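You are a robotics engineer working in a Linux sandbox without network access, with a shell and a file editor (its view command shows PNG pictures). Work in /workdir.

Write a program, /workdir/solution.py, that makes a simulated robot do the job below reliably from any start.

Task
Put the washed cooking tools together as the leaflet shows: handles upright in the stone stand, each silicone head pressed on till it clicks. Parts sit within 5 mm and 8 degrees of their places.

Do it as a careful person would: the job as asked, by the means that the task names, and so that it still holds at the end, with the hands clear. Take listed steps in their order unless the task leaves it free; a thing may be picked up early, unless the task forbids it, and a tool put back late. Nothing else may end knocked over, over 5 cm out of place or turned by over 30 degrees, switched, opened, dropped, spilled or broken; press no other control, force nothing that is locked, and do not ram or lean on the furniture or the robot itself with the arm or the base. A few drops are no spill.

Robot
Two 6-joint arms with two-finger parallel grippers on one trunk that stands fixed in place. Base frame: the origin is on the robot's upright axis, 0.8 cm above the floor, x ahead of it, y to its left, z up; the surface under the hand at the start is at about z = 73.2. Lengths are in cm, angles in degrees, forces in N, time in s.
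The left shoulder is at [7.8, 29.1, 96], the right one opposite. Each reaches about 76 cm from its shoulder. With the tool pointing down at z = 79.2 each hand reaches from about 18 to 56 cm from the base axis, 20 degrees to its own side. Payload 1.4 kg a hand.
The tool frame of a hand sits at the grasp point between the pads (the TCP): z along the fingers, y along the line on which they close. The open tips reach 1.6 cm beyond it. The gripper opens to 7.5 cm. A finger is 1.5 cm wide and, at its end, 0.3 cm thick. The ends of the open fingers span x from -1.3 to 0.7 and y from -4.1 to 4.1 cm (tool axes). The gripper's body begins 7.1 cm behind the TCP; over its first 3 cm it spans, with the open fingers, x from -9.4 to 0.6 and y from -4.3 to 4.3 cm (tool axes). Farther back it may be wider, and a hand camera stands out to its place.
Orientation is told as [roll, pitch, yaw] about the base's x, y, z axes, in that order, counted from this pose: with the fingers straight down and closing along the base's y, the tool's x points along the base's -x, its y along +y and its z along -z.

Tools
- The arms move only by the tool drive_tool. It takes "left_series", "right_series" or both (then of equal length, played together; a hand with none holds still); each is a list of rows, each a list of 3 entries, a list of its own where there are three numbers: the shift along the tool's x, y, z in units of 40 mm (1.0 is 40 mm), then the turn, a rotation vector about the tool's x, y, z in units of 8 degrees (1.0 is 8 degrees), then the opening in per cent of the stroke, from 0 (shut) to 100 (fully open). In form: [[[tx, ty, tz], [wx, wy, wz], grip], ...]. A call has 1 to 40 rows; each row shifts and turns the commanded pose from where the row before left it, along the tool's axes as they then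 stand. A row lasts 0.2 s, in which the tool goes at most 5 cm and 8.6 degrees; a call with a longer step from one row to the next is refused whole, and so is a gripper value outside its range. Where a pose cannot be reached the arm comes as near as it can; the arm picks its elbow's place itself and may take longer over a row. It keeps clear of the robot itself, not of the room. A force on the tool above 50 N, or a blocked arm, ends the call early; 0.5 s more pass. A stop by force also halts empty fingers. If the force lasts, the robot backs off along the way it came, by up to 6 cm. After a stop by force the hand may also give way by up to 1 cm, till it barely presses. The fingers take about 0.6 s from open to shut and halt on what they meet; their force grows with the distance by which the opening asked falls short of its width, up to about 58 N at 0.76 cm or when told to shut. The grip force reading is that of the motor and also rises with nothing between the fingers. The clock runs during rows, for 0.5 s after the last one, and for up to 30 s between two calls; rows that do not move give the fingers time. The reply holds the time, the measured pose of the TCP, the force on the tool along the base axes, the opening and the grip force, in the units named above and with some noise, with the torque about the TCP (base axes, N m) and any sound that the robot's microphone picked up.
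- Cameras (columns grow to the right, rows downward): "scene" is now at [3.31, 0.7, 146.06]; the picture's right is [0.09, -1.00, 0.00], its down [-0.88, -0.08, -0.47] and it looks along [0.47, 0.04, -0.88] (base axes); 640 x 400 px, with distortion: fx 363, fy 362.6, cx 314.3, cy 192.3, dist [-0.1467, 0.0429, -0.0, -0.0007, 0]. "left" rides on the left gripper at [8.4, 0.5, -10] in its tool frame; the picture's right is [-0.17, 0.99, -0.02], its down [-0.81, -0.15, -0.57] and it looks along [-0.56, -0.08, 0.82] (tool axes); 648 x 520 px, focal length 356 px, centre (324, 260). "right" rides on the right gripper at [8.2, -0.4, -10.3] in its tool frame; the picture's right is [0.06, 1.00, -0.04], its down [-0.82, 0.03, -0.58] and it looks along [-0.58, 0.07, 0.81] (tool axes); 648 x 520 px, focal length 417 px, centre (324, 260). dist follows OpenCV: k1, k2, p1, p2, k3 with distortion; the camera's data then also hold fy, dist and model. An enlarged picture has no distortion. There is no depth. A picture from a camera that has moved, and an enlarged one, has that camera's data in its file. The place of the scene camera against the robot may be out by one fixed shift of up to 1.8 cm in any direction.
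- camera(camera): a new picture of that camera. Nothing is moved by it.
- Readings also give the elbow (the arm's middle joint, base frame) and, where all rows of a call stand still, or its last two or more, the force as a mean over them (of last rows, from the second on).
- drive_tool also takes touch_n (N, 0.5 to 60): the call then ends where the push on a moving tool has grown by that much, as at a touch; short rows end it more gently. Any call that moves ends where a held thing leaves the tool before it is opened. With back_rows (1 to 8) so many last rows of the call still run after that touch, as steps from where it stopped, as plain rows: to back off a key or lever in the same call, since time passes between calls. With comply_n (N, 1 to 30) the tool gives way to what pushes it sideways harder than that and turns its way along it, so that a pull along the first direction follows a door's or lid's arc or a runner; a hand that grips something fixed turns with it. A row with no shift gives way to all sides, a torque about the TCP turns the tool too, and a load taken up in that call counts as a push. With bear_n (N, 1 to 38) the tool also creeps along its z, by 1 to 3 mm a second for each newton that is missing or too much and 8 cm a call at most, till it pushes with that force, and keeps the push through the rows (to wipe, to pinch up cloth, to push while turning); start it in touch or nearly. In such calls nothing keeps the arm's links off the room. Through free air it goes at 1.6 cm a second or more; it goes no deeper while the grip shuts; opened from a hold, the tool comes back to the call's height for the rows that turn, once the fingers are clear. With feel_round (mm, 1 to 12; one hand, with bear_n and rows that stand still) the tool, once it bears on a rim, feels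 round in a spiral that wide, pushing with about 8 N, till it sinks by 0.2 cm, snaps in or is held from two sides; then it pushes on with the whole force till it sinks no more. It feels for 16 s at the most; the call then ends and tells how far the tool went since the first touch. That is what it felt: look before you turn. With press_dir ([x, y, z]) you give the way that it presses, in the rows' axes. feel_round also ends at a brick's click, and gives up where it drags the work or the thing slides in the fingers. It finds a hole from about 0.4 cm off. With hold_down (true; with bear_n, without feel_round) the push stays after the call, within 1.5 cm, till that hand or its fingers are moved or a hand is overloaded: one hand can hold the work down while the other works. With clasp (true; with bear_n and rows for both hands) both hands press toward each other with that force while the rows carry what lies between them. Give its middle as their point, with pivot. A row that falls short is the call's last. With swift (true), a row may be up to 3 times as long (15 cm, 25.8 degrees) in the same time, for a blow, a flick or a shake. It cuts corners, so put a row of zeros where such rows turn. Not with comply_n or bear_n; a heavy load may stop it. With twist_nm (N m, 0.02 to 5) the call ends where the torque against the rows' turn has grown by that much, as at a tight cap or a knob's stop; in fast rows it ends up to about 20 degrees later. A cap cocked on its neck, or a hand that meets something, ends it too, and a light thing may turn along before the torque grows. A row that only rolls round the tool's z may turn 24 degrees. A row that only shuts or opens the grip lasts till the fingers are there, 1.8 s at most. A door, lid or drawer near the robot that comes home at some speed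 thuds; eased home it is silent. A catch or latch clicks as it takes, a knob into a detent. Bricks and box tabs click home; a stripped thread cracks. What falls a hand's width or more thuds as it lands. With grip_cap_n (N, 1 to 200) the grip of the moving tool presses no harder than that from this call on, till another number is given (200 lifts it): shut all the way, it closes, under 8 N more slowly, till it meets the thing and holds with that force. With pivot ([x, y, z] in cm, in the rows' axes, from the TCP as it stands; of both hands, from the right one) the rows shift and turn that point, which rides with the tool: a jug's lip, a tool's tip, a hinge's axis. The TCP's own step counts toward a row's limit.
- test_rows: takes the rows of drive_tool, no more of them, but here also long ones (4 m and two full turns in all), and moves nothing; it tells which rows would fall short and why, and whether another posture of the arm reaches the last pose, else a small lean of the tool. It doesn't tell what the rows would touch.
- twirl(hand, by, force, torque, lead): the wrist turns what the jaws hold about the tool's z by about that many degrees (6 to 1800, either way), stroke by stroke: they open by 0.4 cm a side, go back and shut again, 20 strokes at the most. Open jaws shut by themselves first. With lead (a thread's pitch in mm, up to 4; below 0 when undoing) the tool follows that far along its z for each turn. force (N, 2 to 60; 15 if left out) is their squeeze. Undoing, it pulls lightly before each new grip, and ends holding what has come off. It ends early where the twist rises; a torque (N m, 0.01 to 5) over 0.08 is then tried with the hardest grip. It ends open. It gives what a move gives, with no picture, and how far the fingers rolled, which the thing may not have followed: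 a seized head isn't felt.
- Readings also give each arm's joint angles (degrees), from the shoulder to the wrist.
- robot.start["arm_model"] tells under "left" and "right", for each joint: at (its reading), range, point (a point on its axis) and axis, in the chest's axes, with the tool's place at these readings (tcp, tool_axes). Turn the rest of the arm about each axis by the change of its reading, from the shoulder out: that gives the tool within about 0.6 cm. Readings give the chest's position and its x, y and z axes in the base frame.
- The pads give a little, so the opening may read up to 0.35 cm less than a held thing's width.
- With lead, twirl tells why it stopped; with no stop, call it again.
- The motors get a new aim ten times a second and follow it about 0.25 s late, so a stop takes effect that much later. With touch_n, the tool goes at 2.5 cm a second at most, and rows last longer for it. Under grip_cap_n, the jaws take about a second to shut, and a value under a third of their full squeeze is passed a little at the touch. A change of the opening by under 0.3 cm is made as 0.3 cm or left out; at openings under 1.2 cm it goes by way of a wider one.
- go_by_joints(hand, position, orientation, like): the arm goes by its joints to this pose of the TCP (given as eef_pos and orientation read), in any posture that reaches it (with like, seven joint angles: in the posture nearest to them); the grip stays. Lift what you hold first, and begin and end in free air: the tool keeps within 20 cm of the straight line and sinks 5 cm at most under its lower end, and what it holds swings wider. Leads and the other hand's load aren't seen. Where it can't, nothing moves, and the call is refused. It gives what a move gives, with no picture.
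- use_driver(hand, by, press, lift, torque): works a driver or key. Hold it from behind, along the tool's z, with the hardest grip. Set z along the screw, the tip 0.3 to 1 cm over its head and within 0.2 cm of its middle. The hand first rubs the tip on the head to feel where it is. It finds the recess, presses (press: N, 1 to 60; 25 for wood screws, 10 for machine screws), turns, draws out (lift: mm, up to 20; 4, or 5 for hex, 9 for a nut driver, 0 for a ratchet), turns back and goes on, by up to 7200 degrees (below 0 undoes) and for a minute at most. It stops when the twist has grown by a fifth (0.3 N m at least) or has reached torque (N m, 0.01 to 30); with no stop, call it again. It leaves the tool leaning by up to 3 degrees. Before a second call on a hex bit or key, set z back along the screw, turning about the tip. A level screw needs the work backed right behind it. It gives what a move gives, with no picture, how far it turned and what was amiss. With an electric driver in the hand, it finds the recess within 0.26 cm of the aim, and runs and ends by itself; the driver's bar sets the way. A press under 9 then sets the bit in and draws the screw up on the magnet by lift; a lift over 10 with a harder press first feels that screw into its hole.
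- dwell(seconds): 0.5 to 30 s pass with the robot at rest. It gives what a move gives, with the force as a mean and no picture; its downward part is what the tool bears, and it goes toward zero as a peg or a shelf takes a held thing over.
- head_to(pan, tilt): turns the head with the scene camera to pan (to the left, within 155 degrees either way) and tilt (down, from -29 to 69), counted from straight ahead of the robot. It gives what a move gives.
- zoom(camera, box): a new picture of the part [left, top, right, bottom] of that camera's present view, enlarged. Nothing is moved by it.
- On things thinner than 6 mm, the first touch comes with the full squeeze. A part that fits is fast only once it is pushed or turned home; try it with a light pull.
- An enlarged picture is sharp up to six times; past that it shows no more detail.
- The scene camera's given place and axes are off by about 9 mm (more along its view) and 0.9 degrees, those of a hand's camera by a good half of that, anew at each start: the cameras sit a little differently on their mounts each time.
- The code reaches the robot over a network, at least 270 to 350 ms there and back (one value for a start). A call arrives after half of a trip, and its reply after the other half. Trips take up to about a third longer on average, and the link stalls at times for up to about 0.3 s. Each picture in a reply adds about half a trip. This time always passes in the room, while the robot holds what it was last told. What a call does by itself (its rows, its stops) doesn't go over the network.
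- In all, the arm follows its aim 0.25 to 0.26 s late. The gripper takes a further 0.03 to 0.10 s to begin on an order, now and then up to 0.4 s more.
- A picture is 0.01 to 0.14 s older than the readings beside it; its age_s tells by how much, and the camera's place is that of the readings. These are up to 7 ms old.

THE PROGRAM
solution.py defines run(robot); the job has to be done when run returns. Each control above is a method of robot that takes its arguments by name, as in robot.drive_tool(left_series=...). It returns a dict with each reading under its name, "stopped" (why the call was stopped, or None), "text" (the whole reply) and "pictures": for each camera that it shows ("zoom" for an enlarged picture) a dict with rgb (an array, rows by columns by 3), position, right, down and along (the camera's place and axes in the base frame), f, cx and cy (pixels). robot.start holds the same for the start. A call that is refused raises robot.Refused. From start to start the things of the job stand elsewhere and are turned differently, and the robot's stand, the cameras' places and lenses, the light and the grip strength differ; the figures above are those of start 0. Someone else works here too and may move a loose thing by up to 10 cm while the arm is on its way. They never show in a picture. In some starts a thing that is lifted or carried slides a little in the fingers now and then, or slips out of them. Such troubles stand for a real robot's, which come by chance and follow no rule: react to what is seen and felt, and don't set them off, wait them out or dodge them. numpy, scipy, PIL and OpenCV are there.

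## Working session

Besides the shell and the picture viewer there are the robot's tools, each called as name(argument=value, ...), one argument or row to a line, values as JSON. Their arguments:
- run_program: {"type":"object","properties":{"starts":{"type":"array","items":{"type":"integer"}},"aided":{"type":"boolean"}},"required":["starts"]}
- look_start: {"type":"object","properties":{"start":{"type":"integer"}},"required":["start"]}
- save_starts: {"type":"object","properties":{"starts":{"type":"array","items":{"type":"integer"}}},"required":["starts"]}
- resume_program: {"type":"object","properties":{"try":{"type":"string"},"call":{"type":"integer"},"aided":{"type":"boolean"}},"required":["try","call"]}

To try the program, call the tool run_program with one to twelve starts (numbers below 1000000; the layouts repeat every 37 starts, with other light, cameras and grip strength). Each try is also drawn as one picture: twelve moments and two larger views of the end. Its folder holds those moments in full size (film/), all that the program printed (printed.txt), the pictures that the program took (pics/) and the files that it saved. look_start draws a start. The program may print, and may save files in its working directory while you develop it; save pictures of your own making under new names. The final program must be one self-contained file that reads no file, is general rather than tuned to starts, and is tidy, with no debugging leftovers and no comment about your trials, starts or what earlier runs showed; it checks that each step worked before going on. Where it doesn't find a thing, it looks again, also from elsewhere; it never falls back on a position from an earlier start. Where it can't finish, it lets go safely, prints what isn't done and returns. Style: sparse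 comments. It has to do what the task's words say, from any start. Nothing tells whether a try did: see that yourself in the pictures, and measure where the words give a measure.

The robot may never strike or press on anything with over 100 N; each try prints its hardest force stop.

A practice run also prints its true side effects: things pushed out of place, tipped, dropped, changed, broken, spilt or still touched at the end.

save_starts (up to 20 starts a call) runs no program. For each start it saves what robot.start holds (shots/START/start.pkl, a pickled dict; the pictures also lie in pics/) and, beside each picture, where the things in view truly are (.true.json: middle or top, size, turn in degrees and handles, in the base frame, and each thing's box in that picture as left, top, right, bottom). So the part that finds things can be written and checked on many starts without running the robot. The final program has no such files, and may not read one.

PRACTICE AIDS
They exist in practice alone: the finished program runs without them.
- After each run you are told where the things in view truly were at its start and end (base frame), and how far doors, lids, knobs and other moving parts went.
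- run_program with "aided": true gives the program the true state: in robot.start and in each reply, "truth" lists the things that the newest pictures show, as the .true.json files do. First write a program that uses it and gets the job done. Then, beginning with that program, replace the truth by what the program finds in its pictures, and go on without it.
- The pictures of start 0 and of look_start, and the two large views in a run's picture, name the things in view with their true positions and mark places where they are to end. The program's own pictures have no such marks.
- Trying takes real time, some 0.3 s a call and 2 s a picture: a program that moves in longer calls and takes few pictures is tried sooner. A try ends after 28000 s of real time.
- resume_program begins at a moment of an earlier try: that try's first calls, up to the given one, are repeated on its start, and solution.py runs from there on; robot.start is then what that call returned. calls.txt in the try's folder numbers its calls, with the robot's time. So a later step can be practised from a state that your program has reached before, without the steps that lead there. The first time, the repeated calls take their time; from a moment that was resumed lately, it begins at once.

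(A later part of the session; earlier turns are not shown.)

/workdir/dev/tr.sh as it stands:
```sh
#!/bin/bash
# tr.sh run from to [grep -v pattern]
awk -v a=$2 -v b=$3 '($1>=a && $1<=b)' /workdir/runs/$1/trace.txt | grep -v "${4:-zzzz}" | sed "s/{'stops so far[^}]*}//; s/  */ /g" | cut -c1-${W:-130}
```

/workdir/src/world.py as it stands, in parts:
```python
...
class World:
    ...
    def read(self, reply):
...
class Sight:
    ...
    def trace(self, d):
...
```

```bash
cd /workdir && W=190 sh dev/tr.sh 032_start158 150 275 "drive_tool" | head -120; cat dev/wrap.py | head -120
```

```text
 151 302 fit handle 3 l84:0.91 s96:0.95 r136:0.99 S15
 151 302 HOLD [-0.02 -0. 0.16] [-0.1 1.5 -0.2]
 152 305 . r 3 [ 45.2 -15.9 97.8] lag [-0.19 -0.03 0.04 -0.08 -0.25 -0.47] F [-3.2, 1.2, 0.1] g 3.49 
 153 307 . r 6 [ 46.5 -13.5 95. ] lag [-0.15 0.02 0.29 -0.32 0.17 -0.14] F [0.7, -0.4, 0.4] g 3.49 
 156 307 fit handle 3 l87:0.88 s89:0.84 r137:0.90 S15
 156 307 fit handle 3 r136:0.91 s93:0.82 l85:0.88 S15
 156 307 HOLD [-0.08 -0.02 0.18] [-0. 0.9 0.4]
 157 311 . r 2 [ 46.7 -13.1 94.7] lag [-0.05 0.03 0.35 -0.53 0.22 0.1 ] F [-1.2, -1.4, 1.7] g 3.49 
 158 312 . r 2 [ 47. -12.7 94.1] lag [ 0.04 -0.28 0.6 -0.71 0.5 0.16] F [-2.7, -0.5, 0.0] g 3.49 
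 159 313 . r 2 [ 47.3 -12.5 93.7] lag [ 0.1 -0.02 0.44 -0.25 0.28 0.15] F [-0.4, 0.4, 1.2] g 3.49 
 160 315 . r 2 [ 47.4 -12. 93.2] lag [ 0.05 -0.08 0.54 -0.43 0.51 0.24] F [-0.5, -0.5, 1.0] g 3.49 
 161 316 . r 1 [ 47.4 -12.1 92.8] lag [-0.09 -0.03 0.12 0.02 0.19 0.09] F [1.7, -0.6, 0.5] g 3.49 
 162 317 . r 1 [ 47.5 -12.1 92.9] lag [-0.07 -0.08 0.21 0.22 0.13 0.01] F [-2.6, 0.4, -1.1] g 3.49 
 163 318 . r 2 [ 47.5 -12.1 92.9] lag [-0.01 -0.14 0.22 0.23 0.23 -0.17] F [-0.5, 0.0, 0.6] g 2.29 
 164 320 . r 2 [ 47.5 -12.1 92.9] lag [-0.05 -0.05 0.11 0.29 0.13 -0.18] F [0.7, -0.3, 1.2] g 1.81 
 164 320 GRIP width 1.93 read 1.81 force 55
 165 322 . l 2 [47.7 -3.1 89.4] lag [-0.07 0.16 -0.32 -0.03 -0.32 -0.04] F [1.5, -0.8, 0.9] g 3.51 
 166 323 . l 5 [45.8 -1.1 91.4] lag [-0.05 -0.1 -0.03 0.45 -0.21 -0.3 ] F [2.9, -3.1, -1.1] g 3.51 
 169 323 fit handle 3 r117:0.94 s43:0.91 l134:0.98 S15
 169 323 HOLD [ 0.2 0.05 -0.14] [ 0.2 -1.3 -0. ]
 169 323 PASS_ON handle 3
 169 323 ENTER handle 3
 170 330 . l 18 [31.1 42.2 99.8] lag [ 0.22 -0.41 -0.07 0.46 0.21 0.59] F [-0.5, -0.1, -1.8] g 3.51 GAP 3.0 3.0@0 5.8 
 171 330 fit stand s119:1.00 S0
 171 330 AT stand [ 37.07 -12.96 78.24] -77.8
 171 330 fit green s93:0.99 S1
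 171 330 fit blue s94:0.99 S3
 171 330 fit board s126:0.79 S1
 171 330 fit board s126:0.72 S15
 171 330 fit board s127:0.67 S12
 171 330 AT board [ 39.25 -40.75 74.96] -1.9
 172 335 . r 16 [ 37.1 -16.8 95.6] lag [-0.05 0. 0.05 -0.35 0.13 -0.51] F [4.7, 2.0, 1.4] g 1.81 GAP 3.2 2.6@15 2.6 
 172 335 WATCH left
 173 340 . l 18 [29.7 -3.7 88.1] lag [-0.02 0.2 -0.19 -0.25 -0.1 -0.13] F [1.8, -1.2, 0.9] g 7.5 GAP 5.9 5.9@0 6.1 
 176 340 fit handle 3 r122:0.86 s97:0.99 l140:0.91 S18
 176 340 fit handle 3 l139:0.90 s96:1.00 r121:0.87 S18
 176 340 HOLD [ 0.06 0.02 -0.08] [-0.7 -0.5 -3.3]
 176 340 fit stand r86:1.00 s77:0.99 l117:1.00 S8
 176 340 AT stand [ 37.09 -12.93 78.25] -77.8
 176 340 MISS handle 3 [-0.16 -0.59 5.68] [-1.5 0.3 3.1] doubt 0.036
 177 344 . r 5 [ 37.3 -16.8 93.8] lag [ 0.02 -0.53 0.8 -0.74 0.43 0.34] F [2.8, 1.2, 1.3] g 1.81 
 178 345 . r 1 [ 37.4 -16.9 93.7] lag [-0.07 -0.36 0.49 -0.25 0. 0.2 ] F [3.5, 1.8, -0.3] g 1.81 
 179 346 . r 1 [ 37.2 -16.8 93.7] lag [-0.13 -0.26 0.43 -0.29 -0.02 0.04] F [4.6, 1.7, 0.0] g 1.81 
 182 346 fit handle 3 r121:0.85 s96:0.98 l129:0.89 S15
 182 346 fit handle 3 l129:0.89 s97:0.98 r124:0.85 S15
 182 346 HOLD [ 0.07 0.01 -0.13] [-1.2 -0.5 -5.1]
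 182 346 fit stand r89:0.97 s71:0.93 l113:0.99 S5
 182 346 AT stand [ 37.08 -12.94 78.26] -77.9
 182 346 MISS handle 3 [0.02 0.05 3.93] [ 0. -0.2 2.1] doubt 0.033
 183 350 . r 1 [ 37.2 -16.8 93.5] lag [-0.05 -0.38 0.58 -0.46 0.16 0.17] F [1.3, 0.6, 1.3] g 1.81 
 184 351 . r 1 [ 37.2 -16.8 93.3] lag [-0.03 -0.35 0.5 -0.35 0.35 0.46] F [3.7, 1.0, 0.5] g 1.81 
 185 352 . r 1 [ 37.2 -16.9 93.1] lag [ 0.09 -0.05 0.15 -0.09 0.46 0.23] F [4.3, 1.6, 0.9] g 1.81 
 186 353 . r 1 [ 37.2 -17. 92.8] lag [ 0.12 -0.02 0.03 0.01 0.46 0.17] F [2.5, 0.8, 0.5] g 1.81 
 187 354 . r 1 [ 37.2 -16.9 92.6] lag [ 0.09 -0.09 0.16 -0.06 0.46 0.13] F [2.2, 1.1, 0.8] g 1.81 
 188 355 . r 1 [ 37.2 -17. 92.5] lag [0.05 0.15 0.05 0.07 0.27 0.11] F [4.3, 2.4, 3.6] g 1.81 
 189 356 . r 1 [ 37.2 -17. 92.4] lag [ 0.16 0.37 0.16 -0.07 0.28 0.22] F [3.7, 2.1, 8.0] g 1.81 
 190 357 . r 1 [ 37.2 -16.9 92.4] lag [ 0.15 0.3 0.71 -0.63 0.29 0.41] F [-2.0, -1.4, 10.8] g 1.81 
 191 359 . r 1 [ 37.2 -16.9 92.4] lag [ 0.05 0.34 1.06 -1.04 0.2 0.51] F [1.9, 0.0, 16.9] g 1.81 
 194 359 fit handle 3 r85:0.81 s50:0.98 l95:0.98 S28
 194 359 fit handle 3 l95:0.99 s50:0.97 r96:0.80 S34
 194 359 HOLD [ 0.06 0.01 -0.3 ] [-1.6 -1.1 -6.8]
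 194 359 fit stand r90:0.96 s64:0.92 l104:0.99 S10
 194 359 AT stand [ 37.08 -12.94 78.26] -78.0
 194 359 MISS handle 3 [-0.01 0.11 2.88] [ 0.8 -0.1 2.1] doubt 0.040
 195 363 . r 5 [ 37.2 -16.7 94.2] lag [-0.08 -0.32 -0.01 0.25 0.11 -0.08] F [0.1, 0.1, -3.5] g 1.81 
 198 363 fit handle 3 r121:0.80 s94:1.00 l132:0.92 S9
 198 363 HOLD [ 0.05 0. -0.13] [-1.9 -0.3 -8. ]
 198 363 fit stand r91:1.00 s70:0.99 l112:0.99 S4
 198 363 AT stand [ 37.09 -12.93 78.26] -77.9
 198 363 MISS handle 3 [-0.12 0.06 4.4 ] [0.1 0.1 3.3] doubt 0.037
 199 366 . r 4 [ 37.2 -16.8 93.7] lag [ 0.07 -0.17 0.19 -0.26 0.3 0.16] F [1.8, 1.6, 0.7] g 1.81 
 200 368 . r 1 [ 37.2 -16.8 93.7] lag [-0.02 -0.03 0.09 -0.23 0.26 -0.02] F [-5.0, -1.6, -1.7] g 1.81 
 203 368 fit handle 3 r119:0.80 s99:0.97 l133:0.87 S14
 203 368 fit handle 3 l133:0.87 s97:0.98 r124:0.80 S14
 203 368 HOLD [ 0.01 0.01 -0.11] [-2.1 -0.2 -8.7]
 203 368 fit stand r106:0.97 s76:0.93 l105:0.99 S8
 203 368 AT stand [ 37.09 -12.95 78.27] -78.0
 203 368 MISS handle 3 [-0.21 -0. 3.93] [-0.2 0.4 1. ] doubt 0.033
 204 371 . r 1 [ 37.3 -17. 93.5] lag [-0.02 -0.15 0.18 -0.18 0.2 0.3 ] F [2.5, 0.8, 1.7] g 1.78 
 205 372 . r 1 [ 37.2 -16.9 93.3] lag [-0.07 -0.09 0.16 -0.15 0.27 -0.12] F [5.3, 1.8, -0.2] g 1.78 
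 206 373 . r 1 [ 37.2 -17. 93. ] lag [-0.01 -0.07 0.03 -0.04 0.27 -0.16] F [3.7, 1.6, 0.3] g 1.78 
 207 374 . r 1 [ 37.3 -17. 92.8] lag [ 0.08 -0.02 0.05 0.11 0.29 -0.16] F [1.0, 0.3, 1.7] g 1.78 
 208 376 . r 1 [ 37.2 -17. 92.6] lag [-0.01 -0.16 0.26 0.04 0.29 -0.15] F [2.7, 0.9, 0.4] g 1.78 
 209 377 . r 1 [ 37.2 -17. 92.5] lag [-0.03 -0.01 0.38 -0.04 0.22 -0.16] F [4.6, 1.8, 6.2] g 1.78 
 210 378 . r 1 [ 37.2 -17. 92.5] lag [-0.08 0.17 0.54 -0.21 0.21 -0.11] F [-2.9, -1.4, 6.7] g 1.78 
 211 379 . r 1 [ 37.1 -17. 92.4] lag [-0.11 0.34 0.78 -0.51 0.25 -0.12] F [1.1, 0.2, 12.6] g 1.78 
 212 380 . r 1 [ 37.1 -17. 92.4] lag [ 0.01 0.7 0.69 -0.53 0.37 0.13] F [1.0, 0.5, 17.1] g 1.78 
 215 380 fit handle 3 r81:0.83 s48:1.00 l133:0.78 S27
 215 380 fit handle 3 l100:0.99 s48:1.00 r86:0.76 S26
 215 380 HOLD [ 0.03 0.01 -0.27] [-2.4 -1. -9.8]
 215 380 fit stand r93:0.97 s58:0.95 l99:0.98 S9
 215 380 AT stand [ 37.09 -12.93 78.26] -78.0
 215 380 MISS handle 3 [0.04 0.14 2.92] [1.3 0.2 1.5] doubt 0.042
 216 384 . r 5 [ 37.2 -17. 94.2] lag [ 0.01 -0.35 -0.03 0.24 0.18 0.1 ] F [0.2, 0.0, -2.8] g 1.78 
 219 384 fit handle 3 r114:0.77 s94:1.00 l131:0.89 S13
 219 384 fit handle 3 l131:0.91 s93:1.00 r119:0.75 S8
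 219 384 HOLD [-0.02 0. -0.11] [ -2.6 -0. -10.6]
 219 384 fit stand r87:1.00 s70:0.99 l113:0.99 S3
 219 384 AT stand [ 37.09 -12.93 78.26] -77.9
 219 384 MISS handle 3 [0.02 0.12 4.45] [0.4 0.3 2.3] doubt 0.038
 220 388 . r 3 [ 37.2 -16.8 93.8] lag [ 0.05 -0. 0.28 -0.18 0.27 0.21] F [-4.1, -1.6, -1.5] g 1.78 
 221 389 . r 1 [ 37.2 -16.9 93.8] lag [-0.05 -0.01 0.49 -0.3 0.21 0.02] F [-0.7, 0.0, 1.1] g 1.78 
 222 390 . r 1 [ 37.2 -17. 93.6] lag [ 0.04 -0.11 0.39 -0.28 0.3 0.11] F [1.5, 1.5, 0.6] g 1.78 
 225 390 fit handle 3 r123:0.79 s94:0.97 l136:0.85 S6
 225 390 fit handle 3 l135:0.85 s93:0.98 r119:0.78 S6
 225 390 HOLD [-0.03 0. -0.1 ] [ -2.7 0. -11. ]
 225 390 fit stand r91:0.99 s62:0.93 l105:1.00 S4
 225 390 AT stand [ 37.09 -12.94 78.27] -78.0
 225 390 MISS handle 3 [-0.02 -0.09 3.82] [-0.2 0.3 0.6] doubt 0.034
 226 394 . r 1 [ 37.2 -17. 93.4] lag [ 0.04 0.04 0.21 -0.19 0.41 0.19] F [1.8, 1.0, 1.3] g 1.78 
 227 395 . r 1 [ 37.2 -17. 93.2] lag [-0.09 -0.12 0.38 -0.37 0.13 -0.01] F [0.1, 0.3, 0.7] g 1.78 
 228 396 . r 1 [ 37.2 -17. 93. ] lag [-0.06 -0.02 0.4 -0.49 0.14 0.02] F [-0.6, 1.1, 2.1] g 1.78 
 229 397 . r 1 [ 37.2 -16.9 92.8] lag [-0.05 -0.03 0.37 -0.44 0.15 0.13] F [0.5, -0.1, 1.3] g 1.78 
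 230 398 . r 1 [ 37.3 -16.9 92.6] lag [-0.04 -0.07 0.53 -0.57 0.15 0.14] F [0.0, -0.6, 3.5] g 1.78 
 231 399 . r 1 [ 37.3 -17. 92.6] lag [ 0.06 0.01 0.84 -0.96 0.15 0.14] F [3.2, 1.3, 10.4] g 1.78 
 232 401 . r 1 [ 37.2 -16.9 92.5] lag [ 0.02 0.29 0.86 -1.13 0.22 0.31] F [1.5, 0.7, 14.5] g 1.78 
 233 402 . r 1 [ 37.2 -16.9 92.5] lag [ 0.03 0.41 1.12 -1.52 0.24 0.4 ] F [-1.3, 0.5, 15.7] g 1.78 
 236 402 fit handle 3 r85:0.83 s51:0.98 l95:0.98 S29
 236 402 fit handle 3 l95:0.97 s48:1.00 r87:0.85 S29
 236 402 HOLD [-0.04 -0. -0.24] [ -3.2 -0.7 -13. ]
"""Dev wrapper: logs every call, traces the job, draws the fits."""
import sys,time,traceback,os
sys.path[:0]=['/workdir/src','/workdir/dev']
import numpy as np,cv2
import job,find,world as W,rig as RG
from job import *
from harness import Logged,End
from dbg import draw,mont
from mock1 import desc
def go(robot,out='.',replay=None,upto=None,pics=False,state=None):
    R=Logged(robot,replay,upto);f=open(out+'/trace.txt','w');J=job.Job(R);w=J.world;t0=time.time()
    if state:
        import pickle
        old,J.hole,J.rig.aim,J.grasp=pickle.load(open('/workdir/view/st_%s.pkl'%state,'rb'))
        for c in w.cast: w.cast[c][:]=old.cast[c]
        old.cast=w.cast;w.__dict__.update(old.__dict__);J.rig.reply=robot.start;J.steps=J.row=HEADS;J.first_places=w.boxes(w.lying())
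        J.clicked={n for n in HEADS if w.holder.get(n) in HANDLES};J.rig.grip={h:0 if w.held(h) else 7.5 for h in SIDE};J.rig.look('scene')
    def log(*a): print('%4d %5.0f'%(R.n,R.time),*a,file=f,flush=True)
    F0=Fit.__init__;A0=Fit.accept
    def init(fit,world,views,name,*a):
        F0(fit,world,views,name,*a)
        if world is not w: return
        log('   fit',name,' '.join('%s%d:%.2f'%(s.view.camera[0],len(s.points),q) for s,q in zip(fit.sights,fit.qualities)),'S%.0f'%fit.surprise)
        if pics and fit.sights:
            os.makedirs(out+'/fits',exist_ok=True);cv2.imwrite(out+'/fits/%04d_%s.jpg'%(R.n,name.replace(' ','')),mont([draw(v,fit.sights,'%d %s'%(R.n,v.camera)) for v in views],min(3,len(views)),560))
    def init2(fit,world,views,name,*a): fit.name=name;init(fit,world,views,name,*a)
    def accept(fit):
        A0(fit)
        if fit.world is w and w.holder.get(fit.name) not in (None,*SIDE):
            h=fit.name if fit.name in HANDLES else w.holder[fit.name];log('   LEAN',h,np.degrees(w.value[h][:2,2]).round(1),'z %.2f'%J.offset(h)[2])
        if fit.world is w and fit.name in ('stand','board'): log('   AT',fit.name,w.value[fit.name][:3,3],'%.1f'%np.degrees(np.arctan2(*w.value[fit.name][1::-1,0])))
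    Fit.__init__=init2;Fit.accept=accept
    T0=Trouble.__init__
    Trouble.__init__=lambda s,m:(T0(s,m),log('TROUBLE',m))[0]
    def traced(cls,n):
        g=getattr(cls,n)
        def h(s,*a,**k):
            if n=='take':
                log('TAKE',a[0],a[1],desc(w,a[1],a[2]));r=g(s,*a,**k);log('GRIP width %.2f read %.2f force %.0f'%(a[2].width,w.opening[a[0]],s.rig.reply[a[0]+'_gripper_force']));return r
            if n=='check_hold':
                r=g(s,*a,**k);D=w.value[a[0]]@J.grasp.pose;log('  HOLD',D[:3,3],np.degrees(rotvec(D)).round(1));return r
            log(n.upper(),*[x for x in a if isinstance(x,(str,list,tuple))]);return g(s,*a,**k)
        setattr(cls,n,h)
    for n in ('pick','take','pass_on','enter','put_down','press','let_go','stand_up','grip_again','withdraw','survey','find_parts','find_stand','search_hand','watch','check_hold','catch_up'):
        traced(job.Job if hasattr(job.Job,n) else Scout,n)
    d0=RG.Rig.drive;known=set(R.start)
    def drive(s,hand,joints,**o):
        gp=Space(w,hand,surroundings(w)).gap(np.array(joints)) if len(joints)>9 and 'stand' in w.holder else None
        try: return d0(s,hand,joints,**o)
        finally:
            r=s.reply;ex={k:v for k,v in r.items() if k not in known and 'allow a turn' not in k and k!='truth' and 'mean' not in k}
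            log('      .',hand[0],len(joints),np.round(r[hand+'_eef_pos'],1),'lag',s.aim[hand]-w.joints[hand],'F',r[hand+'_contact_force'],'g',r[hand+'_gripper_width'],'' if gp is None else 'GAP %.1f %.1f@%d %.1f'%(gp[0],gp.min(),gp.argmin(),gp[-1]),ex or '',r['stopped'] or '')
    RG.Rig.drive=drive
    if 'truth' in R.start:
        g=np.random.default_rng(int(abs(R.start['left_eef_pos'][0])*100+abs(R.start['right_eef_pos'][1])*1e4));drops=[0];lean=[0]
        def faulty(s,hand,joints,**o):
            n=w.held(hand)
            if n and sys._getframe(2).f_code.co_name=='travel' and len(joints)>6 and drops[0]<(2 if n in HANDLES else 5) and g.random()<.3:
                drops[0]+=1;drive(s,hand,joints[:g.integers(2,len(joints))],**o);log('INJECT drop',n,w.place(n)[:3,3]);print('drop',n,w.place(n)[:3,3].round())
                s.fingers(hand,min(7.5,w.opening[hand]+3.5));s.fingers(hand,s.grip[hand]);s.fingers(hand,0);raise Trouble('dropped')
            return drive(s,hand,joints,**o)
        RG.Rig.drive=faulty;su=job.Job.stand_up
        def stand_up(s,name):
            su(s,name)
            if name in HEADS and not lean[0] and g.random()<.4:
                lean[0]=1;h=w.holder[name];log('INJECT lean',name);print('lean',name);butt=apply(w.place('stand'),(SHAPES['stand'].holes[s.hole[name]]-UP*HOLE_DEPTH)*w.scale)
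                s.rig.glide(h,nudge(np.r_[butt,w.place('stand')[:3,0]*g.choice([-.065,.065])])@shift(-butt)@w.place(h))
        job.Job.stand_up=stand_up
    def note(s,name):
        D=inv(s.seat(name))@w.place(name);D=D@pose(turn(UP,180*(D[0,0]<0)));log('  MISS',name,s.offset(name),np.degrees(rotvec(D)).round(1),'doubt %.3f'%norm(w.doubt(name,s.base(name),apply(w.place(name),foot(w,name)))))
    job.Job.note=note
    try: J.work();J.finish()
    except End as e: log('END',e)
    except Exception: log(traceback.format_exc());print(traceback.format_exc()[-300:])
    print('calls',R.n,'pics',R.pics,'robot',R.time,'real',round(time.time()-t0),'cpu',round(time.process_time()))
    return J
if __name__=='__main__':
    d=sys.argv[1];os.makedirs('/workdir/view/rp',exist_ok=True);os.system('rm -rf /workdir/view/rp/fits')
    J=go(None,'/workdir/view/rp',f'/workdir/runs/{d}/log.pkl',int(sys.argv[2]) if len(sys.argv)>2 else None,True)
```

```bash
cd /workdir && cat > dev/p5.py <<'E'
import re,sys,glob,numpy as np
rows=[]
for d in sorted(sum([glob.glob(f'/workdir/runs/{p}_*') for p in sys.argv[1:]],[])):
    try: L=open(d+'/trace.txt').read().split('\n')
    except: continue
    ent=None;hold=None;take=None;last=None
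    for l in L:
        if ' TAKE ' in l: take=l.split('TAKE')[1]
        if ' ENTER ' in l: ent=l.split('ENTER ')[1];last=None
        if ' PRESS ' in l or 'TROUBLE' in l: ent=None
        if ' HOLD ' in l: hold=[float(x) for x in re.findall(r'-?\d+\.\d*',l.split('HOLD')[1])]
        if ' MISS ' in l and ent:
            m=[float(x) for x in re.findall(r'-?\d+\.\d*',l.split('[',1)[1])]
            lim=3.45 if 'handle' in ent else 2.85
            if last and m[2]<last[0][2]-0.4 and last[0][2]<(4.3 if 'handle' in ent else 3.7) and m[2]<lim+0.2:
                ok=m[2]<(2.75 if 'handle' in ent else 2.38)
                rows.append((d.split('/')[-1],l.split()[0],ent,ok,last[1],last[0],m,take))
            last=(m,hold)
for kind in ('handle','head'):
    R=[r for r in rows if ('handle' in r[2])==(kind=='handle')]
    for ok in (True,False):
        H=np.array([r[4] for r in R if r[3]==ok]);M=np.array([r[5] for r in R if r[3]==ok])
        if len(H): print(kind,ok,len(H),'hold rms',np.sqrt((H**2).mean(0)).round(2),'p95',np.percentile(abs(H),95,0).round(1),'miss rms',np.sqrt((M**2).mean(0)).round(2))
    for r in R:
        if not r[3]: print('  ',r[0],r[1],r[2],'hold',r[4][3:],'before',r[5],'after',r[6][:6],r[7][:70])
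E
python dev/p5.py 026 027 028 029 030 031 032 | cut -c1-260
```

```text
handle True 311 hold rms [0.21 0.03 0.2  0.97 1.19 1.2 ] p95 [0.4 0.  0.4 2.1 2.  2.8] miss rms [0.12 0.12 3.83 0.26 0.23 0.59 0.05]
handle False 26 hold rms [0.28 0.03 0.17 1.14 0.99 3.56] p95 [0.6 0.1 0.3 2.3 1.5 9.4] miss rms [0.21 0.07 3.89 0.28 0.41 0.82 0.05]
   026_start57 110 handle 1 hold [0.2, -0.5, -0.1] before [-0.11, 0.0, 3.78, 0.0, -0.1, -0.0, 0.053] after [-0.17, -0.03, 2.75, 0.0, 0.1, -0.2]  right handle 1 t14.6/75d
   026_start59 259 handle 2 hold [-0.1, 0.5, -0.2] before [-0.24, 0.07, 4.2, 0.2, 0.3, 0.8, 0.039] after [-0.03, 0.02, 3.04, 0.2, 0.2, 1.4]  right handle 2 t14.6/45d
   026_start59 352 handle 4 hold [-0.1, 0.0, -0.3] before [0.02, -0.03, 3.79, -0.3, -0.3, -0.1, 0.031] after [0.06, 0.02, 2.77, 0.1, -0.1, 0.0]  right handle 4 t14.6/30d
   026_start59 435 handle 1 hold [-0.3, -0.5, -1.3] before [-0.03, 0.09, 3.89, -0.0, -0.2, -0.4, 0.037] after [0.05, -0.01, 2.77, 0.0, -0.2, -0.3]  right handle 1 t14.6/30d
   026_start61 89 handle 1 hold [1.8, 0.5, 0.5] before [-0.06, 0.04, 4.15, -0.4, 0.1, -0.4, 0.068] after [0.02, 0.01, 3.0, -0.3, -0.0, -0.5]  left handle 1 w12.4/90d
   026_start61 140 handle 2 hold [-0.4, 0.5, 0.6] before [-0.09, 0.05, 4.07, -0.2, 0.2, -0.7, 0.055] after [-0.09, 0.09, 2.94, 0.8, 0.1, 0.0]  left handle 2 w15.0/90d
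   026_start61 281 handle 3 hold [0.6, -0.5, 0.2] before [-0.11, 0.0, 3.81, -0.1, 0.6, -0.2, 0.045] after [-0.11, -0.06, 2.8, -0.1, 0.5, -1.6]  left handle 3 w15.0/90d
   026_start61 333 handle 4 hold [-1.9, -1.1, -0.1] before [-0.2, -0.07, 3.98, -0.3, 0.4, -0.0, 0.073] after [-0.03, 0.02, 2.78, 0.5, 0.3, -0.2]  left handle 4 w15.0/90d
   026_start77 346 handle 2 hold [0.1, -0.3, 0.5] before [0.05, -0.14, 3.86, 0.1, -0.3, 0.8, 0.04] after [-0.07, -0.07, 2.78, -0.1, 0.1, 0.6]  right handle 2 t14.6/30d
   026_start78 112 handle 4 hold [-1.4, 4.3, -1.1] before [0.02, -0.02, 3.84, -0.3, 0.2, 1.7, 0.062] after [0.01, 0.09, 3.02, -0.0, 0.0, 1.5]  right handle 4 w14.6/45d
   026_start78 261 handle 1 hold [0.8, 0.0, 0.6] before [0.09, 0.01, 3.99, -0.2, 0.2, -0.0, 0.048] after [0.1, -0.02, 2.78, -0.2, 0.0, -0.0]  right handle 1 w14.6/45d
   026_start78 334 handle 3 hold [0.1, 0.4, 0.1] before [-0.14, -0.03, 4.01, -0.3, 0.1, 0.3, 0.047] after [-0.05, 0.03, 2.88, -0.5, 0.2, -0.1]  right handle 3 w14.6/45d
   026_start80 191 handle 2 hold [-1.0, -0.0, -1.1] before [0.22, -0.12, 3.85, -0.3, -0.2, -0.1, 0.038] after [0.08, -0.06, 2.76, -0.3, -0.1, 0.6]  right handle 2 t14.6/45d
   026_start81 330 handle 1 hold [0.2, 0.0, -0.1] before [0.09, 0.02, 3.8, -0.0, -0.0, -0.5, 0.035] after [-0.1, 0.07, 2.9, 0.3, -0.1, -0.9]  right handle 1 t14.6/15d
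   026_start81 347 handle 1 hold [0.3, 0.1, 0.6] before [-0.04, 0.09, 3.7, 0.2, -0.4, -0.8, 0.034] after [-0.04, -0.03, 2.87, 0.1, 0.2, -0.1]  right handle 1 t14.6/15d
   026_start81 363 handle 1 hold [0.3, 0.0, 0.8] before [-0.04, -0.07, 3.78, 0.2, -0.0, -0.2, 0.034] after [0.05, -0.06, 2.94, -0.1, -0.0, -0.2]  right handle 1 t14.6/15d
   026_start81 390 handle 1 hold [0.3, 0.0, 0.8] before [0.11, 0.1, 3.8, 0.0, -0.3, -0.2, 0.035] after [-0.02, 0.06, 2.94, 0.2, -0.0, -0.1]  right handle 1 t14.6/15d
   026_start81 408 handle 1 hold [0.2, 0.1, 0.6] before [0.11, 0.07, 3.68, 0.2, -0.4, 0.2, 0.034] after [-0.04, -0.07, 2.82, 0.0, 0.0, -0.1]  right handle 1 t14.6/15d
   028_start99 186 handle 4 hold [-1.1, 0.3, -1.2] before [0.84, -0.14, 4.16, -0.7, -1.6, 1.6, 0.076] after [-0.16, 0.07, 3.65, -0.0, -0.3, -0.3]  right handle 4 t12.0/45d
   030_start124 272 handle 1 hold [-0.6, -0.2, -1.6] before [-0.04, -0.01, 3.77, -0.1, 0.2, 0.4, 0.033] after [0.01, -0.05, 2.82, 0.3, -0.2, 0.7]  right handle 1 w14.6/15d
   032_start158 194 handle 3 hold [-1.2, -0.5, -5.1] before [0.02, 0.05, 3.93, 0.0, -0.2, 2.1, 0.033] after [-0.01, 0.11, 2.88, 0.8, -0.1, 2.1]  right handle 3 w14.6/15d
   032_start158 215 handle 3 hold [-2.1, -0.2, -8.7] before [-0.21, -0.0, 3.93, -0.2, 0.4, 1.0, 0.033] after [0.04, 0.14, 2.92, 1.3, 0.2, 1.5]  right handle 3 w14.6/15d
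   032_start158 236 handle 3 hold [-2.7, 0.0, -11.0] before [-0.02, -0.09, 3.82, -0.2, 0.3, 0.6, 0.034] after [0.08, 0.14, 2.96, 0.5, -0.2, 2.5]  right handle 3 w14.6/15d
   032_start158 268 handle 3 hold [-2.4, -0.2, -9.7] before [0.01, 0.03, 3.87, -0.0, 0.1, -1.7, 0.033] after [0.01, 0.05, 3.4, 0.2, 0.3, -0.6]  right handle 3 w14.6/15d
   032_start169 385 handle 4 hold [-0.8, -1.6, -0.4] before [0.06, -0.07, 3.71, -0.6, 0.0, -0.2, 0.089] after [-0.01, 0.09, 2.8, 0.1, -0.5, -0.0]  right handle 4 w12.0/60d
   032_start169 409 handle 4 hold [-1.0, -1.1, -0.4] before [-0.31, 0.08, 3.89, 0.5, 0.1, 0.2, 0.103] after [0.01, -0.01, 2.88, -0.8, 0.1, 0.2]  right handle 4 w12.0/60d
head True 331 hold rms [0.16 0.04 0.2  2.47 1.15 1.45] p95 [0.3 0.1 0.4 2.8 2.3 1.6] miss rms [0.07 0.07 3.24 0.32 0.31 0.61 0.04]
head False 4 hold rms [0.2  0.03 0.55 0.24 0.69 0.56] p95 [0.2 0.  0.8 0.3 1.  0.9] miss rms [0.28 0.21 3.46 0.77 0.51 1.05 0.04]
   028_start85 423 pink hold [-0.3, 0.7, 0.9] before [0.23, -0.06, 3.28, 0.0, 0.3, -0.7, 0.037] after [0.23, -0.2, 2.72, -0.3, -0.6, 0.1]  right pink t5.7/45d
   028_start85 517 green hold [-0.2, 0.4, 0.1] before [0.31, 0.13, 3.41, 1.1, 0.8, -0.8, 0.036] after [-0.01, -0.18, 2.81, 0.0, -0.3, -0.4]  right green t5.7/30d
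   028_start99 498 green hold [0.3, 0.2, -0.3] before [-0.12, 0.29, 3.53, 0.6, 0.4, 0.2, 0.04] after [0.06, 0.04, 2.88, -0.5, -0.2, -0.0]  right green t7.7/45d
   031_start136 512 green hold [-0.1, 1.1, -0.6] before [-0.39, 0.26, 3.62, 0.9, 0.4, 1.8, 0.038] after [0.03, -0.09, 2.92, -0.2, -0.2, 0.8]  right green t7.7/45d
```

```bash
cd /workdir && ls runs/032_start158/fits | grep -i "handle3" | head -30; python -c "
import cv2,numpy as np
a=[cv2.imread('runs/032_start158/fits/%04d_handle3.jpg'%n) for n in (176,225)]
cv2.imwrite('view/t1.png',np.vstack(a))"
```

```text
0041_handle3.jpg
0050_handle3.jpg
0127_handle3.jpg
0131_handle3.jpg
0135_handle3.jpg
0145_handle3.jpg
0151_handle3.jpg
0156_handle3.jpg
0169_handle3.jpg
0176_handle3.jpg
0182_handle3.jpg
0194_handle3.jpg
0198_handle3.jpg
0203_handle3.jpg
0215_handle3.jpg
0219_handle3.jpg
0225_handle3.jpg
0236_handle3.jpg
0250_handle3.jpg
0256_handle3.jpg
0268_handle3.jpg
0272_handle3.jpg
0276_handle3.jpg
0287_handle3.jpg
0291_handle3.jpg
0296_handle3.jpg
0308_handle3.jpg
0317_handle3.jpg
0662_handle3.jpg
0779_handle3.jpg
```

View /workdir/view/t1.png

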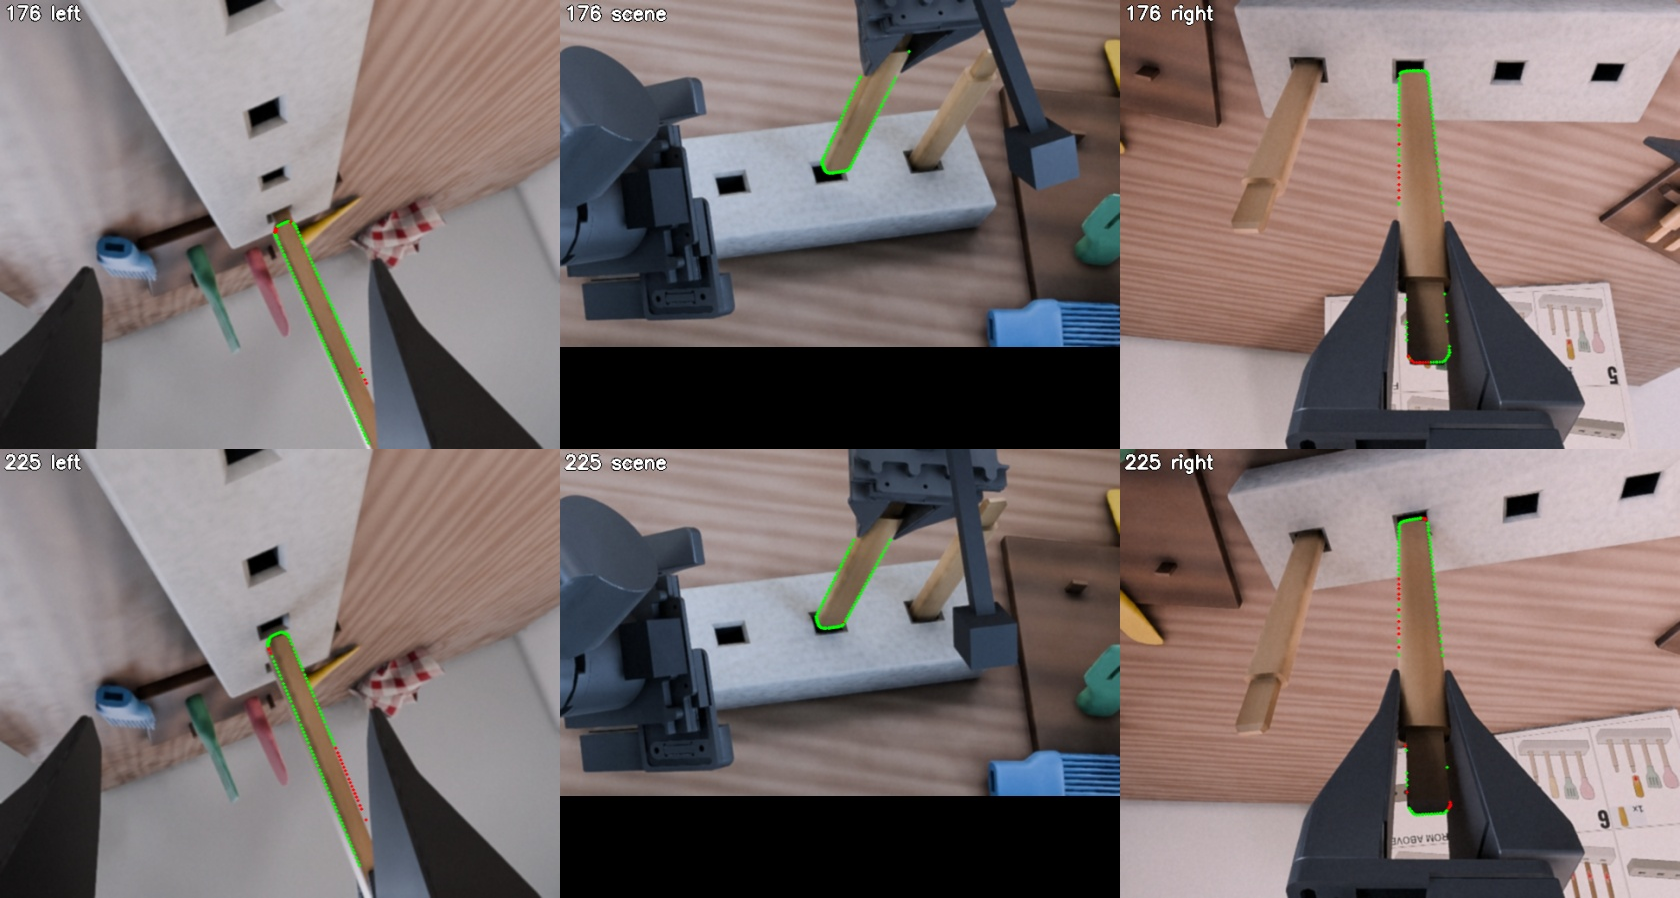

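```bash
cd /workdir && grep -n "def desc" -A8 dev/mock1.py; cat > dev/p6.py <<'E'
import re,sys,glob,numpy as np
rows=[]
for d in sorted(sum([glob.glob(f'/workdir/runs/{p}_*') for p in sys.argv[1:]],[])):
    try: L=open(d+'/trace.txt').read().split('\n')
    except: continue
    take=None;ph=None
    for l in L:
        if ' PICK ' in l: ph='pick'
        if ' PASS_ON ' in l: ph='pass'
        if ' GRIP_AGAIN ' in l: ph='again'
        if ' TAKE ' in l:
            take=None
            m=re.search(r'TAKE (\w+) (handle \d|\w+) ([wt])([\d.]+)/(\d+)(\w*)',l)
            if m: take=[d.split('/')[-1],l.split()[0],ph,*m.groups(),[]];rows.append(take)
        if ' HOLD ' in l and take:
            take[-1].append([float(x) for x in re.findall(r'-?\d+\.\d*',l.split('HOLD')[1])])
        if 'GRIP width' in l and take: take[-1].clear()
for kind in (True,False):
  for ph in ('pick','pass','again'):
    for ax in 'wt':
        T=[]
        for r in rows:
            if ('handle' in r[4])==kind and r[2]==ph and r[5]==ax and r[-1]:
                a=np.radians(float(r[7]))*(1 if r[8]=='d' else -1);h=np.array(r[-1])
                tw=h[:,3]*np.sin(a)+h[:,5]*np.cos(a);ti=h[:,3]*np.cos(a)-h[:,5]*np.sin(a)
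                T.append((tw[0],tw[-1],ti[0],ti[-1]))
                if abs(tw).max()>4.5: print('    ',r[:9],tw.round(1)[:8])
        if T: T=np.array(T);print('handle' if kind else 'head',ph,ax,len(T),'twist first,last; tilt first,last rms',np.sqrt((T**2).mean(0)).round(2),'median abs',np.median(abs(T),0).round(2))
E
python dev/p6.py 026 027 028 029 030 031 032 | cut -c1-200
```

```text
20:def desc(w,n,g):
21-    T=g.pose;return '%s%.1f/%.0f%s'%('wt'[int(abs(T[1,1])>.7)]+'o'*int(abs(apply(T,[-.3,0,.3])[0])>.9),apply(T,[-.3,0,.3])[2]/w.scale+SHAPES[n].length/2,np.degrees(np.arccos(np.clip(-T[2,2],-1,1))),'du'[int(T[2,0]>0)])
22-if __name__=='__main__':
23-  for s in sys.argv[1:]:
24-    w=mock(s);H=apply(w.place('stand'),SHAPES['stand'].holes);order=[0,1,2,3][::1 if H[0,0]>H[3,0] else -1];o=[];t=time.time()
25-    for name,i in zip(HANDLES+HEADS,order*2):
26-        if name not in w.holder: o.append('-');continue
27-        for ease in (0,1):
28-            r=Router(w,name,seat(w,name,i),ease);f=r.first_grasp()
     ['031_start134', '298', 'pick', 'left', 'handle 3', 'w', '3.2', '105', 'd'] [-8.5]
     ['032_start185', '216', 'pick', 'left', 'handle 3', 'w', '15.1', '90', 'd'] [-0.3 -6.6 -4.2 -2.2]
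handle pick w 326 twist first,last; tilt first,last rms [0.99 1.05 0.36 0.36] median abs [0.5 0.5 0.2 0.2]
handle pick t 1 twist first,last; tilt first,last rms [0.2 0.2 0.1 0.1] median abs [0.2 0.2 0.1 0.1]
     ['027_start85', '453', 'pass', 'left', 'handle 4', 'w', '14.6', '45', 'd'] [0.3 2.8 4.6 5.6]
     ['027_start88', '144', 'pass', 'right', 'handle 2', 'w', '14.6', '45', 'd'] [-1.6  4.5  3.6  2.9  2.2]
     ['029_start116', '294', 'pass', 'right', 'handle 2', 'w', '14.6', '30', 'd'] [-1.1 -4.3 -4.7 -4.9]
     ['030_start121', '304', 'pass', 'right', 'handle 4', 'w', '14.6', '15', 'd'] [ 0.1 -2.8 -3.7 -5.2]
     ['031_start149', '110', 'pass', 'right', 'handle 2', 'w', '14.6', '30', 'd'] [ 1.6 -2.6 -4.2 -4.7]
     ['032_start158', '147', 'pass', 'right', 'handle 3', 'w', '14.6', '15', 'd'] [  0.1  -3.4  -5.2  -7.   -8.2  -8.9 -10.1 -10.9]
     ['032_start169', '71', 'pass', 'right', 'handle 3', 'w', '14.6', '45', 'd'] [-1.6 -3.6 -4.7 -5. ]
     ['032_start186', '92', 'pass', 'right', 'handle 1', 'w', '14.6', '30', 'd'] [-1.3 -4.2 -4.8 -5.1]
handle pass w 165 twist first,last; tilt first,last rms [1.03 1.95 0.22 0.31] median abs [0.64 1.27 0.14 0.14]
     ['027_start80', '298', 'pass', 'right', 'handle 3', 't', '14.6', '30', 'd'] [-6.6 -5.4 -4.6 -4.8]
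handle pass t 145 twist first,last; tilt first,last rms [1.43 1.29 0.24 0.19] median abs [0.78 0.73 0.13 0.09]
handle again t 1 twist first,last; tilt first,last rms [0.46 0.46 0.23 0.23] median abs [0.46 0.46 0.23 0.23]
     ['026_start58', '727', 'pick', 'right', 'blue', 'w', '6.3', '135', 'd'] [10.7]
     ['026_start58', '766', 'pick', 'right', 'blue', 'w', '0.6', '135', 'd'] [6.9]
     ['026_start60', '469', 'pick', 'right', 'yellow', 'w', '1.1', '105', 'd'] [-7.9]
     ['026_start62', '582', 'pick', 'right', 'yellow', 'w', '1.1', '90', 'd'] [-3.6 -4.2 -4.8 -5. ]
     ['026_start77', '625', 'pick', 'right', 'blue', 'w', '0.9', '60', 'u'] [-11.6 -13.3 -13.8 -14.  -14.3]
     ['027_start84', '653', 'pick', 'right', 'blue', 'w', '1.3', '90', 'd'] [-11.1]
     ['028_start94', '615', 'pick', 'right', 'blue', 'w', '6.8', '75', 'd'] [4.6]
     ['028_start95', '556', 'pick', 'right', 'yellow', 'w', '1.0', '75', 'd'] [ 5.5 -1.3 -0.8 -0.5]
     ['028_start95', '625', 'pick', 'right', 'blue', 'w', '0.8', '135', 'd'] [5.6]
     ['028_start96', '527', 'pick', 'right', 'yellow', 'w', '1.1', '105', 'd'] [-4.9]
     ['028_start97', '509', 'pick', 'right', 'yellow', 'w', '1.1', '105', 'd'] [18.2]
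     ['029_start119', '611', 'pick', 'right', 'blue', 'w', '1.3', '90', 'd'] [-13.1 -14.  -14.7]
     ['031_start132', '686', 'pick', 'right', 'blue', 'w', '6.3', '135', 'd'] [10.4]
     ['031_start134', '520', 'pick', 'right', 'yellow', 'w', '1.4', '90', 'd'] [12.8]
     ['031_start148', '518', 'pick', 'left', 'blue', 'w', '7.8', '90', 'd'] [-5.4 -6.7 -6.9 -7.  -7.6]
     ['031_start151', '624', 'pick', 'right', 'blue', 'w', '4.3', '60', 'd'] [-19.8 -35.8 -36.7 -37.4]
     ['032_start157', '538', 'pick', 'left', 'yellow', 'w', '0.8', '120', 'd'] [-16.4]
     ['032_start158', '849', 'pick', 'right', 'blue', 'w', '4.6', '75', 'd'] [ -7.  -10.2 -11.6 -12.5]
     ['032_start169', '717', 'pick', 'right', 'blue', 'w', '0.7', '135', 'd'] [9.1]
     ['032_start170', '627', 'pick', 'left', 'yellow', 'w', '6.2', '105', 'd'] [11.]
     ['032_start185', '602', 'pick', 'left', 'blue', 'w', '7.9', '90', 'd'] [-4.8 -4.9 -4.7 -4.6 -4.6 -4.6 -4.2]
head pick w 196 twist first,last; tilt first,last rms [3.64 4.44 1.56 1.47] median abs [0.78 0.76 0.7  0.64]
head pick t 125 twist first,last; tilt first,last rms [0.51 0.62 0.83 0.71] median abs [0.3  0.38 0.5  0.49]
     ['028_start94', '635', 'pass', 'left', 'blue', 'w', '0.9', '90', 'd'] [8.8 9.7 9.7 9.7 9.6 9.6 9.7 9.5]
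     ['029_start94', '592', 'pass', 'left', 'blue', 'w', '0.8', '90', 'd'] [16.5]
     ['029_start94', '604', 'pass', 'left', 'blue', 'w', '0.9', '90', 'd'] [6.2 7.9 7.9 7.7 7.7 7.7]
     ['031_start131', '656', 'pass', 'left', 'blue', 'w', '0.9', '90', 'd'] [7.3 7.7 7.9 8.1]
     ['031_start132', '708', 'pass', 'left', 'blue', 'w', '0.9', '90', 'd'] [4.1 5.  5.  4.8]
     ['032_start170', '412', 'pass', 'left', 'pink', 'w', '6.0', '90', 'd'] [0.7 4.6 4.9 5. ]
head pass w 108 twist first,last; tilt first,last rms [2.26 2.48 0.82 0.79] median abs [0.45 0.57 0.21 0.2 ]
head pass t 50 twist first,last; tilt first,last rms [0.98 1.21 0.78 0.94] median abs [0.64 0.8  0.28 0.4 ]
head again w 10 twist first,last; tilt first,last rms [1.82 1.82 0.49 0.49] median abs [1.05 1.05 0.3  0.3 ]
head again t 6 twist first,last; tilt first,last rms [0.64 0.64 0.32 0.32] median abs [0.38 0.38 0.27 0.27]
```

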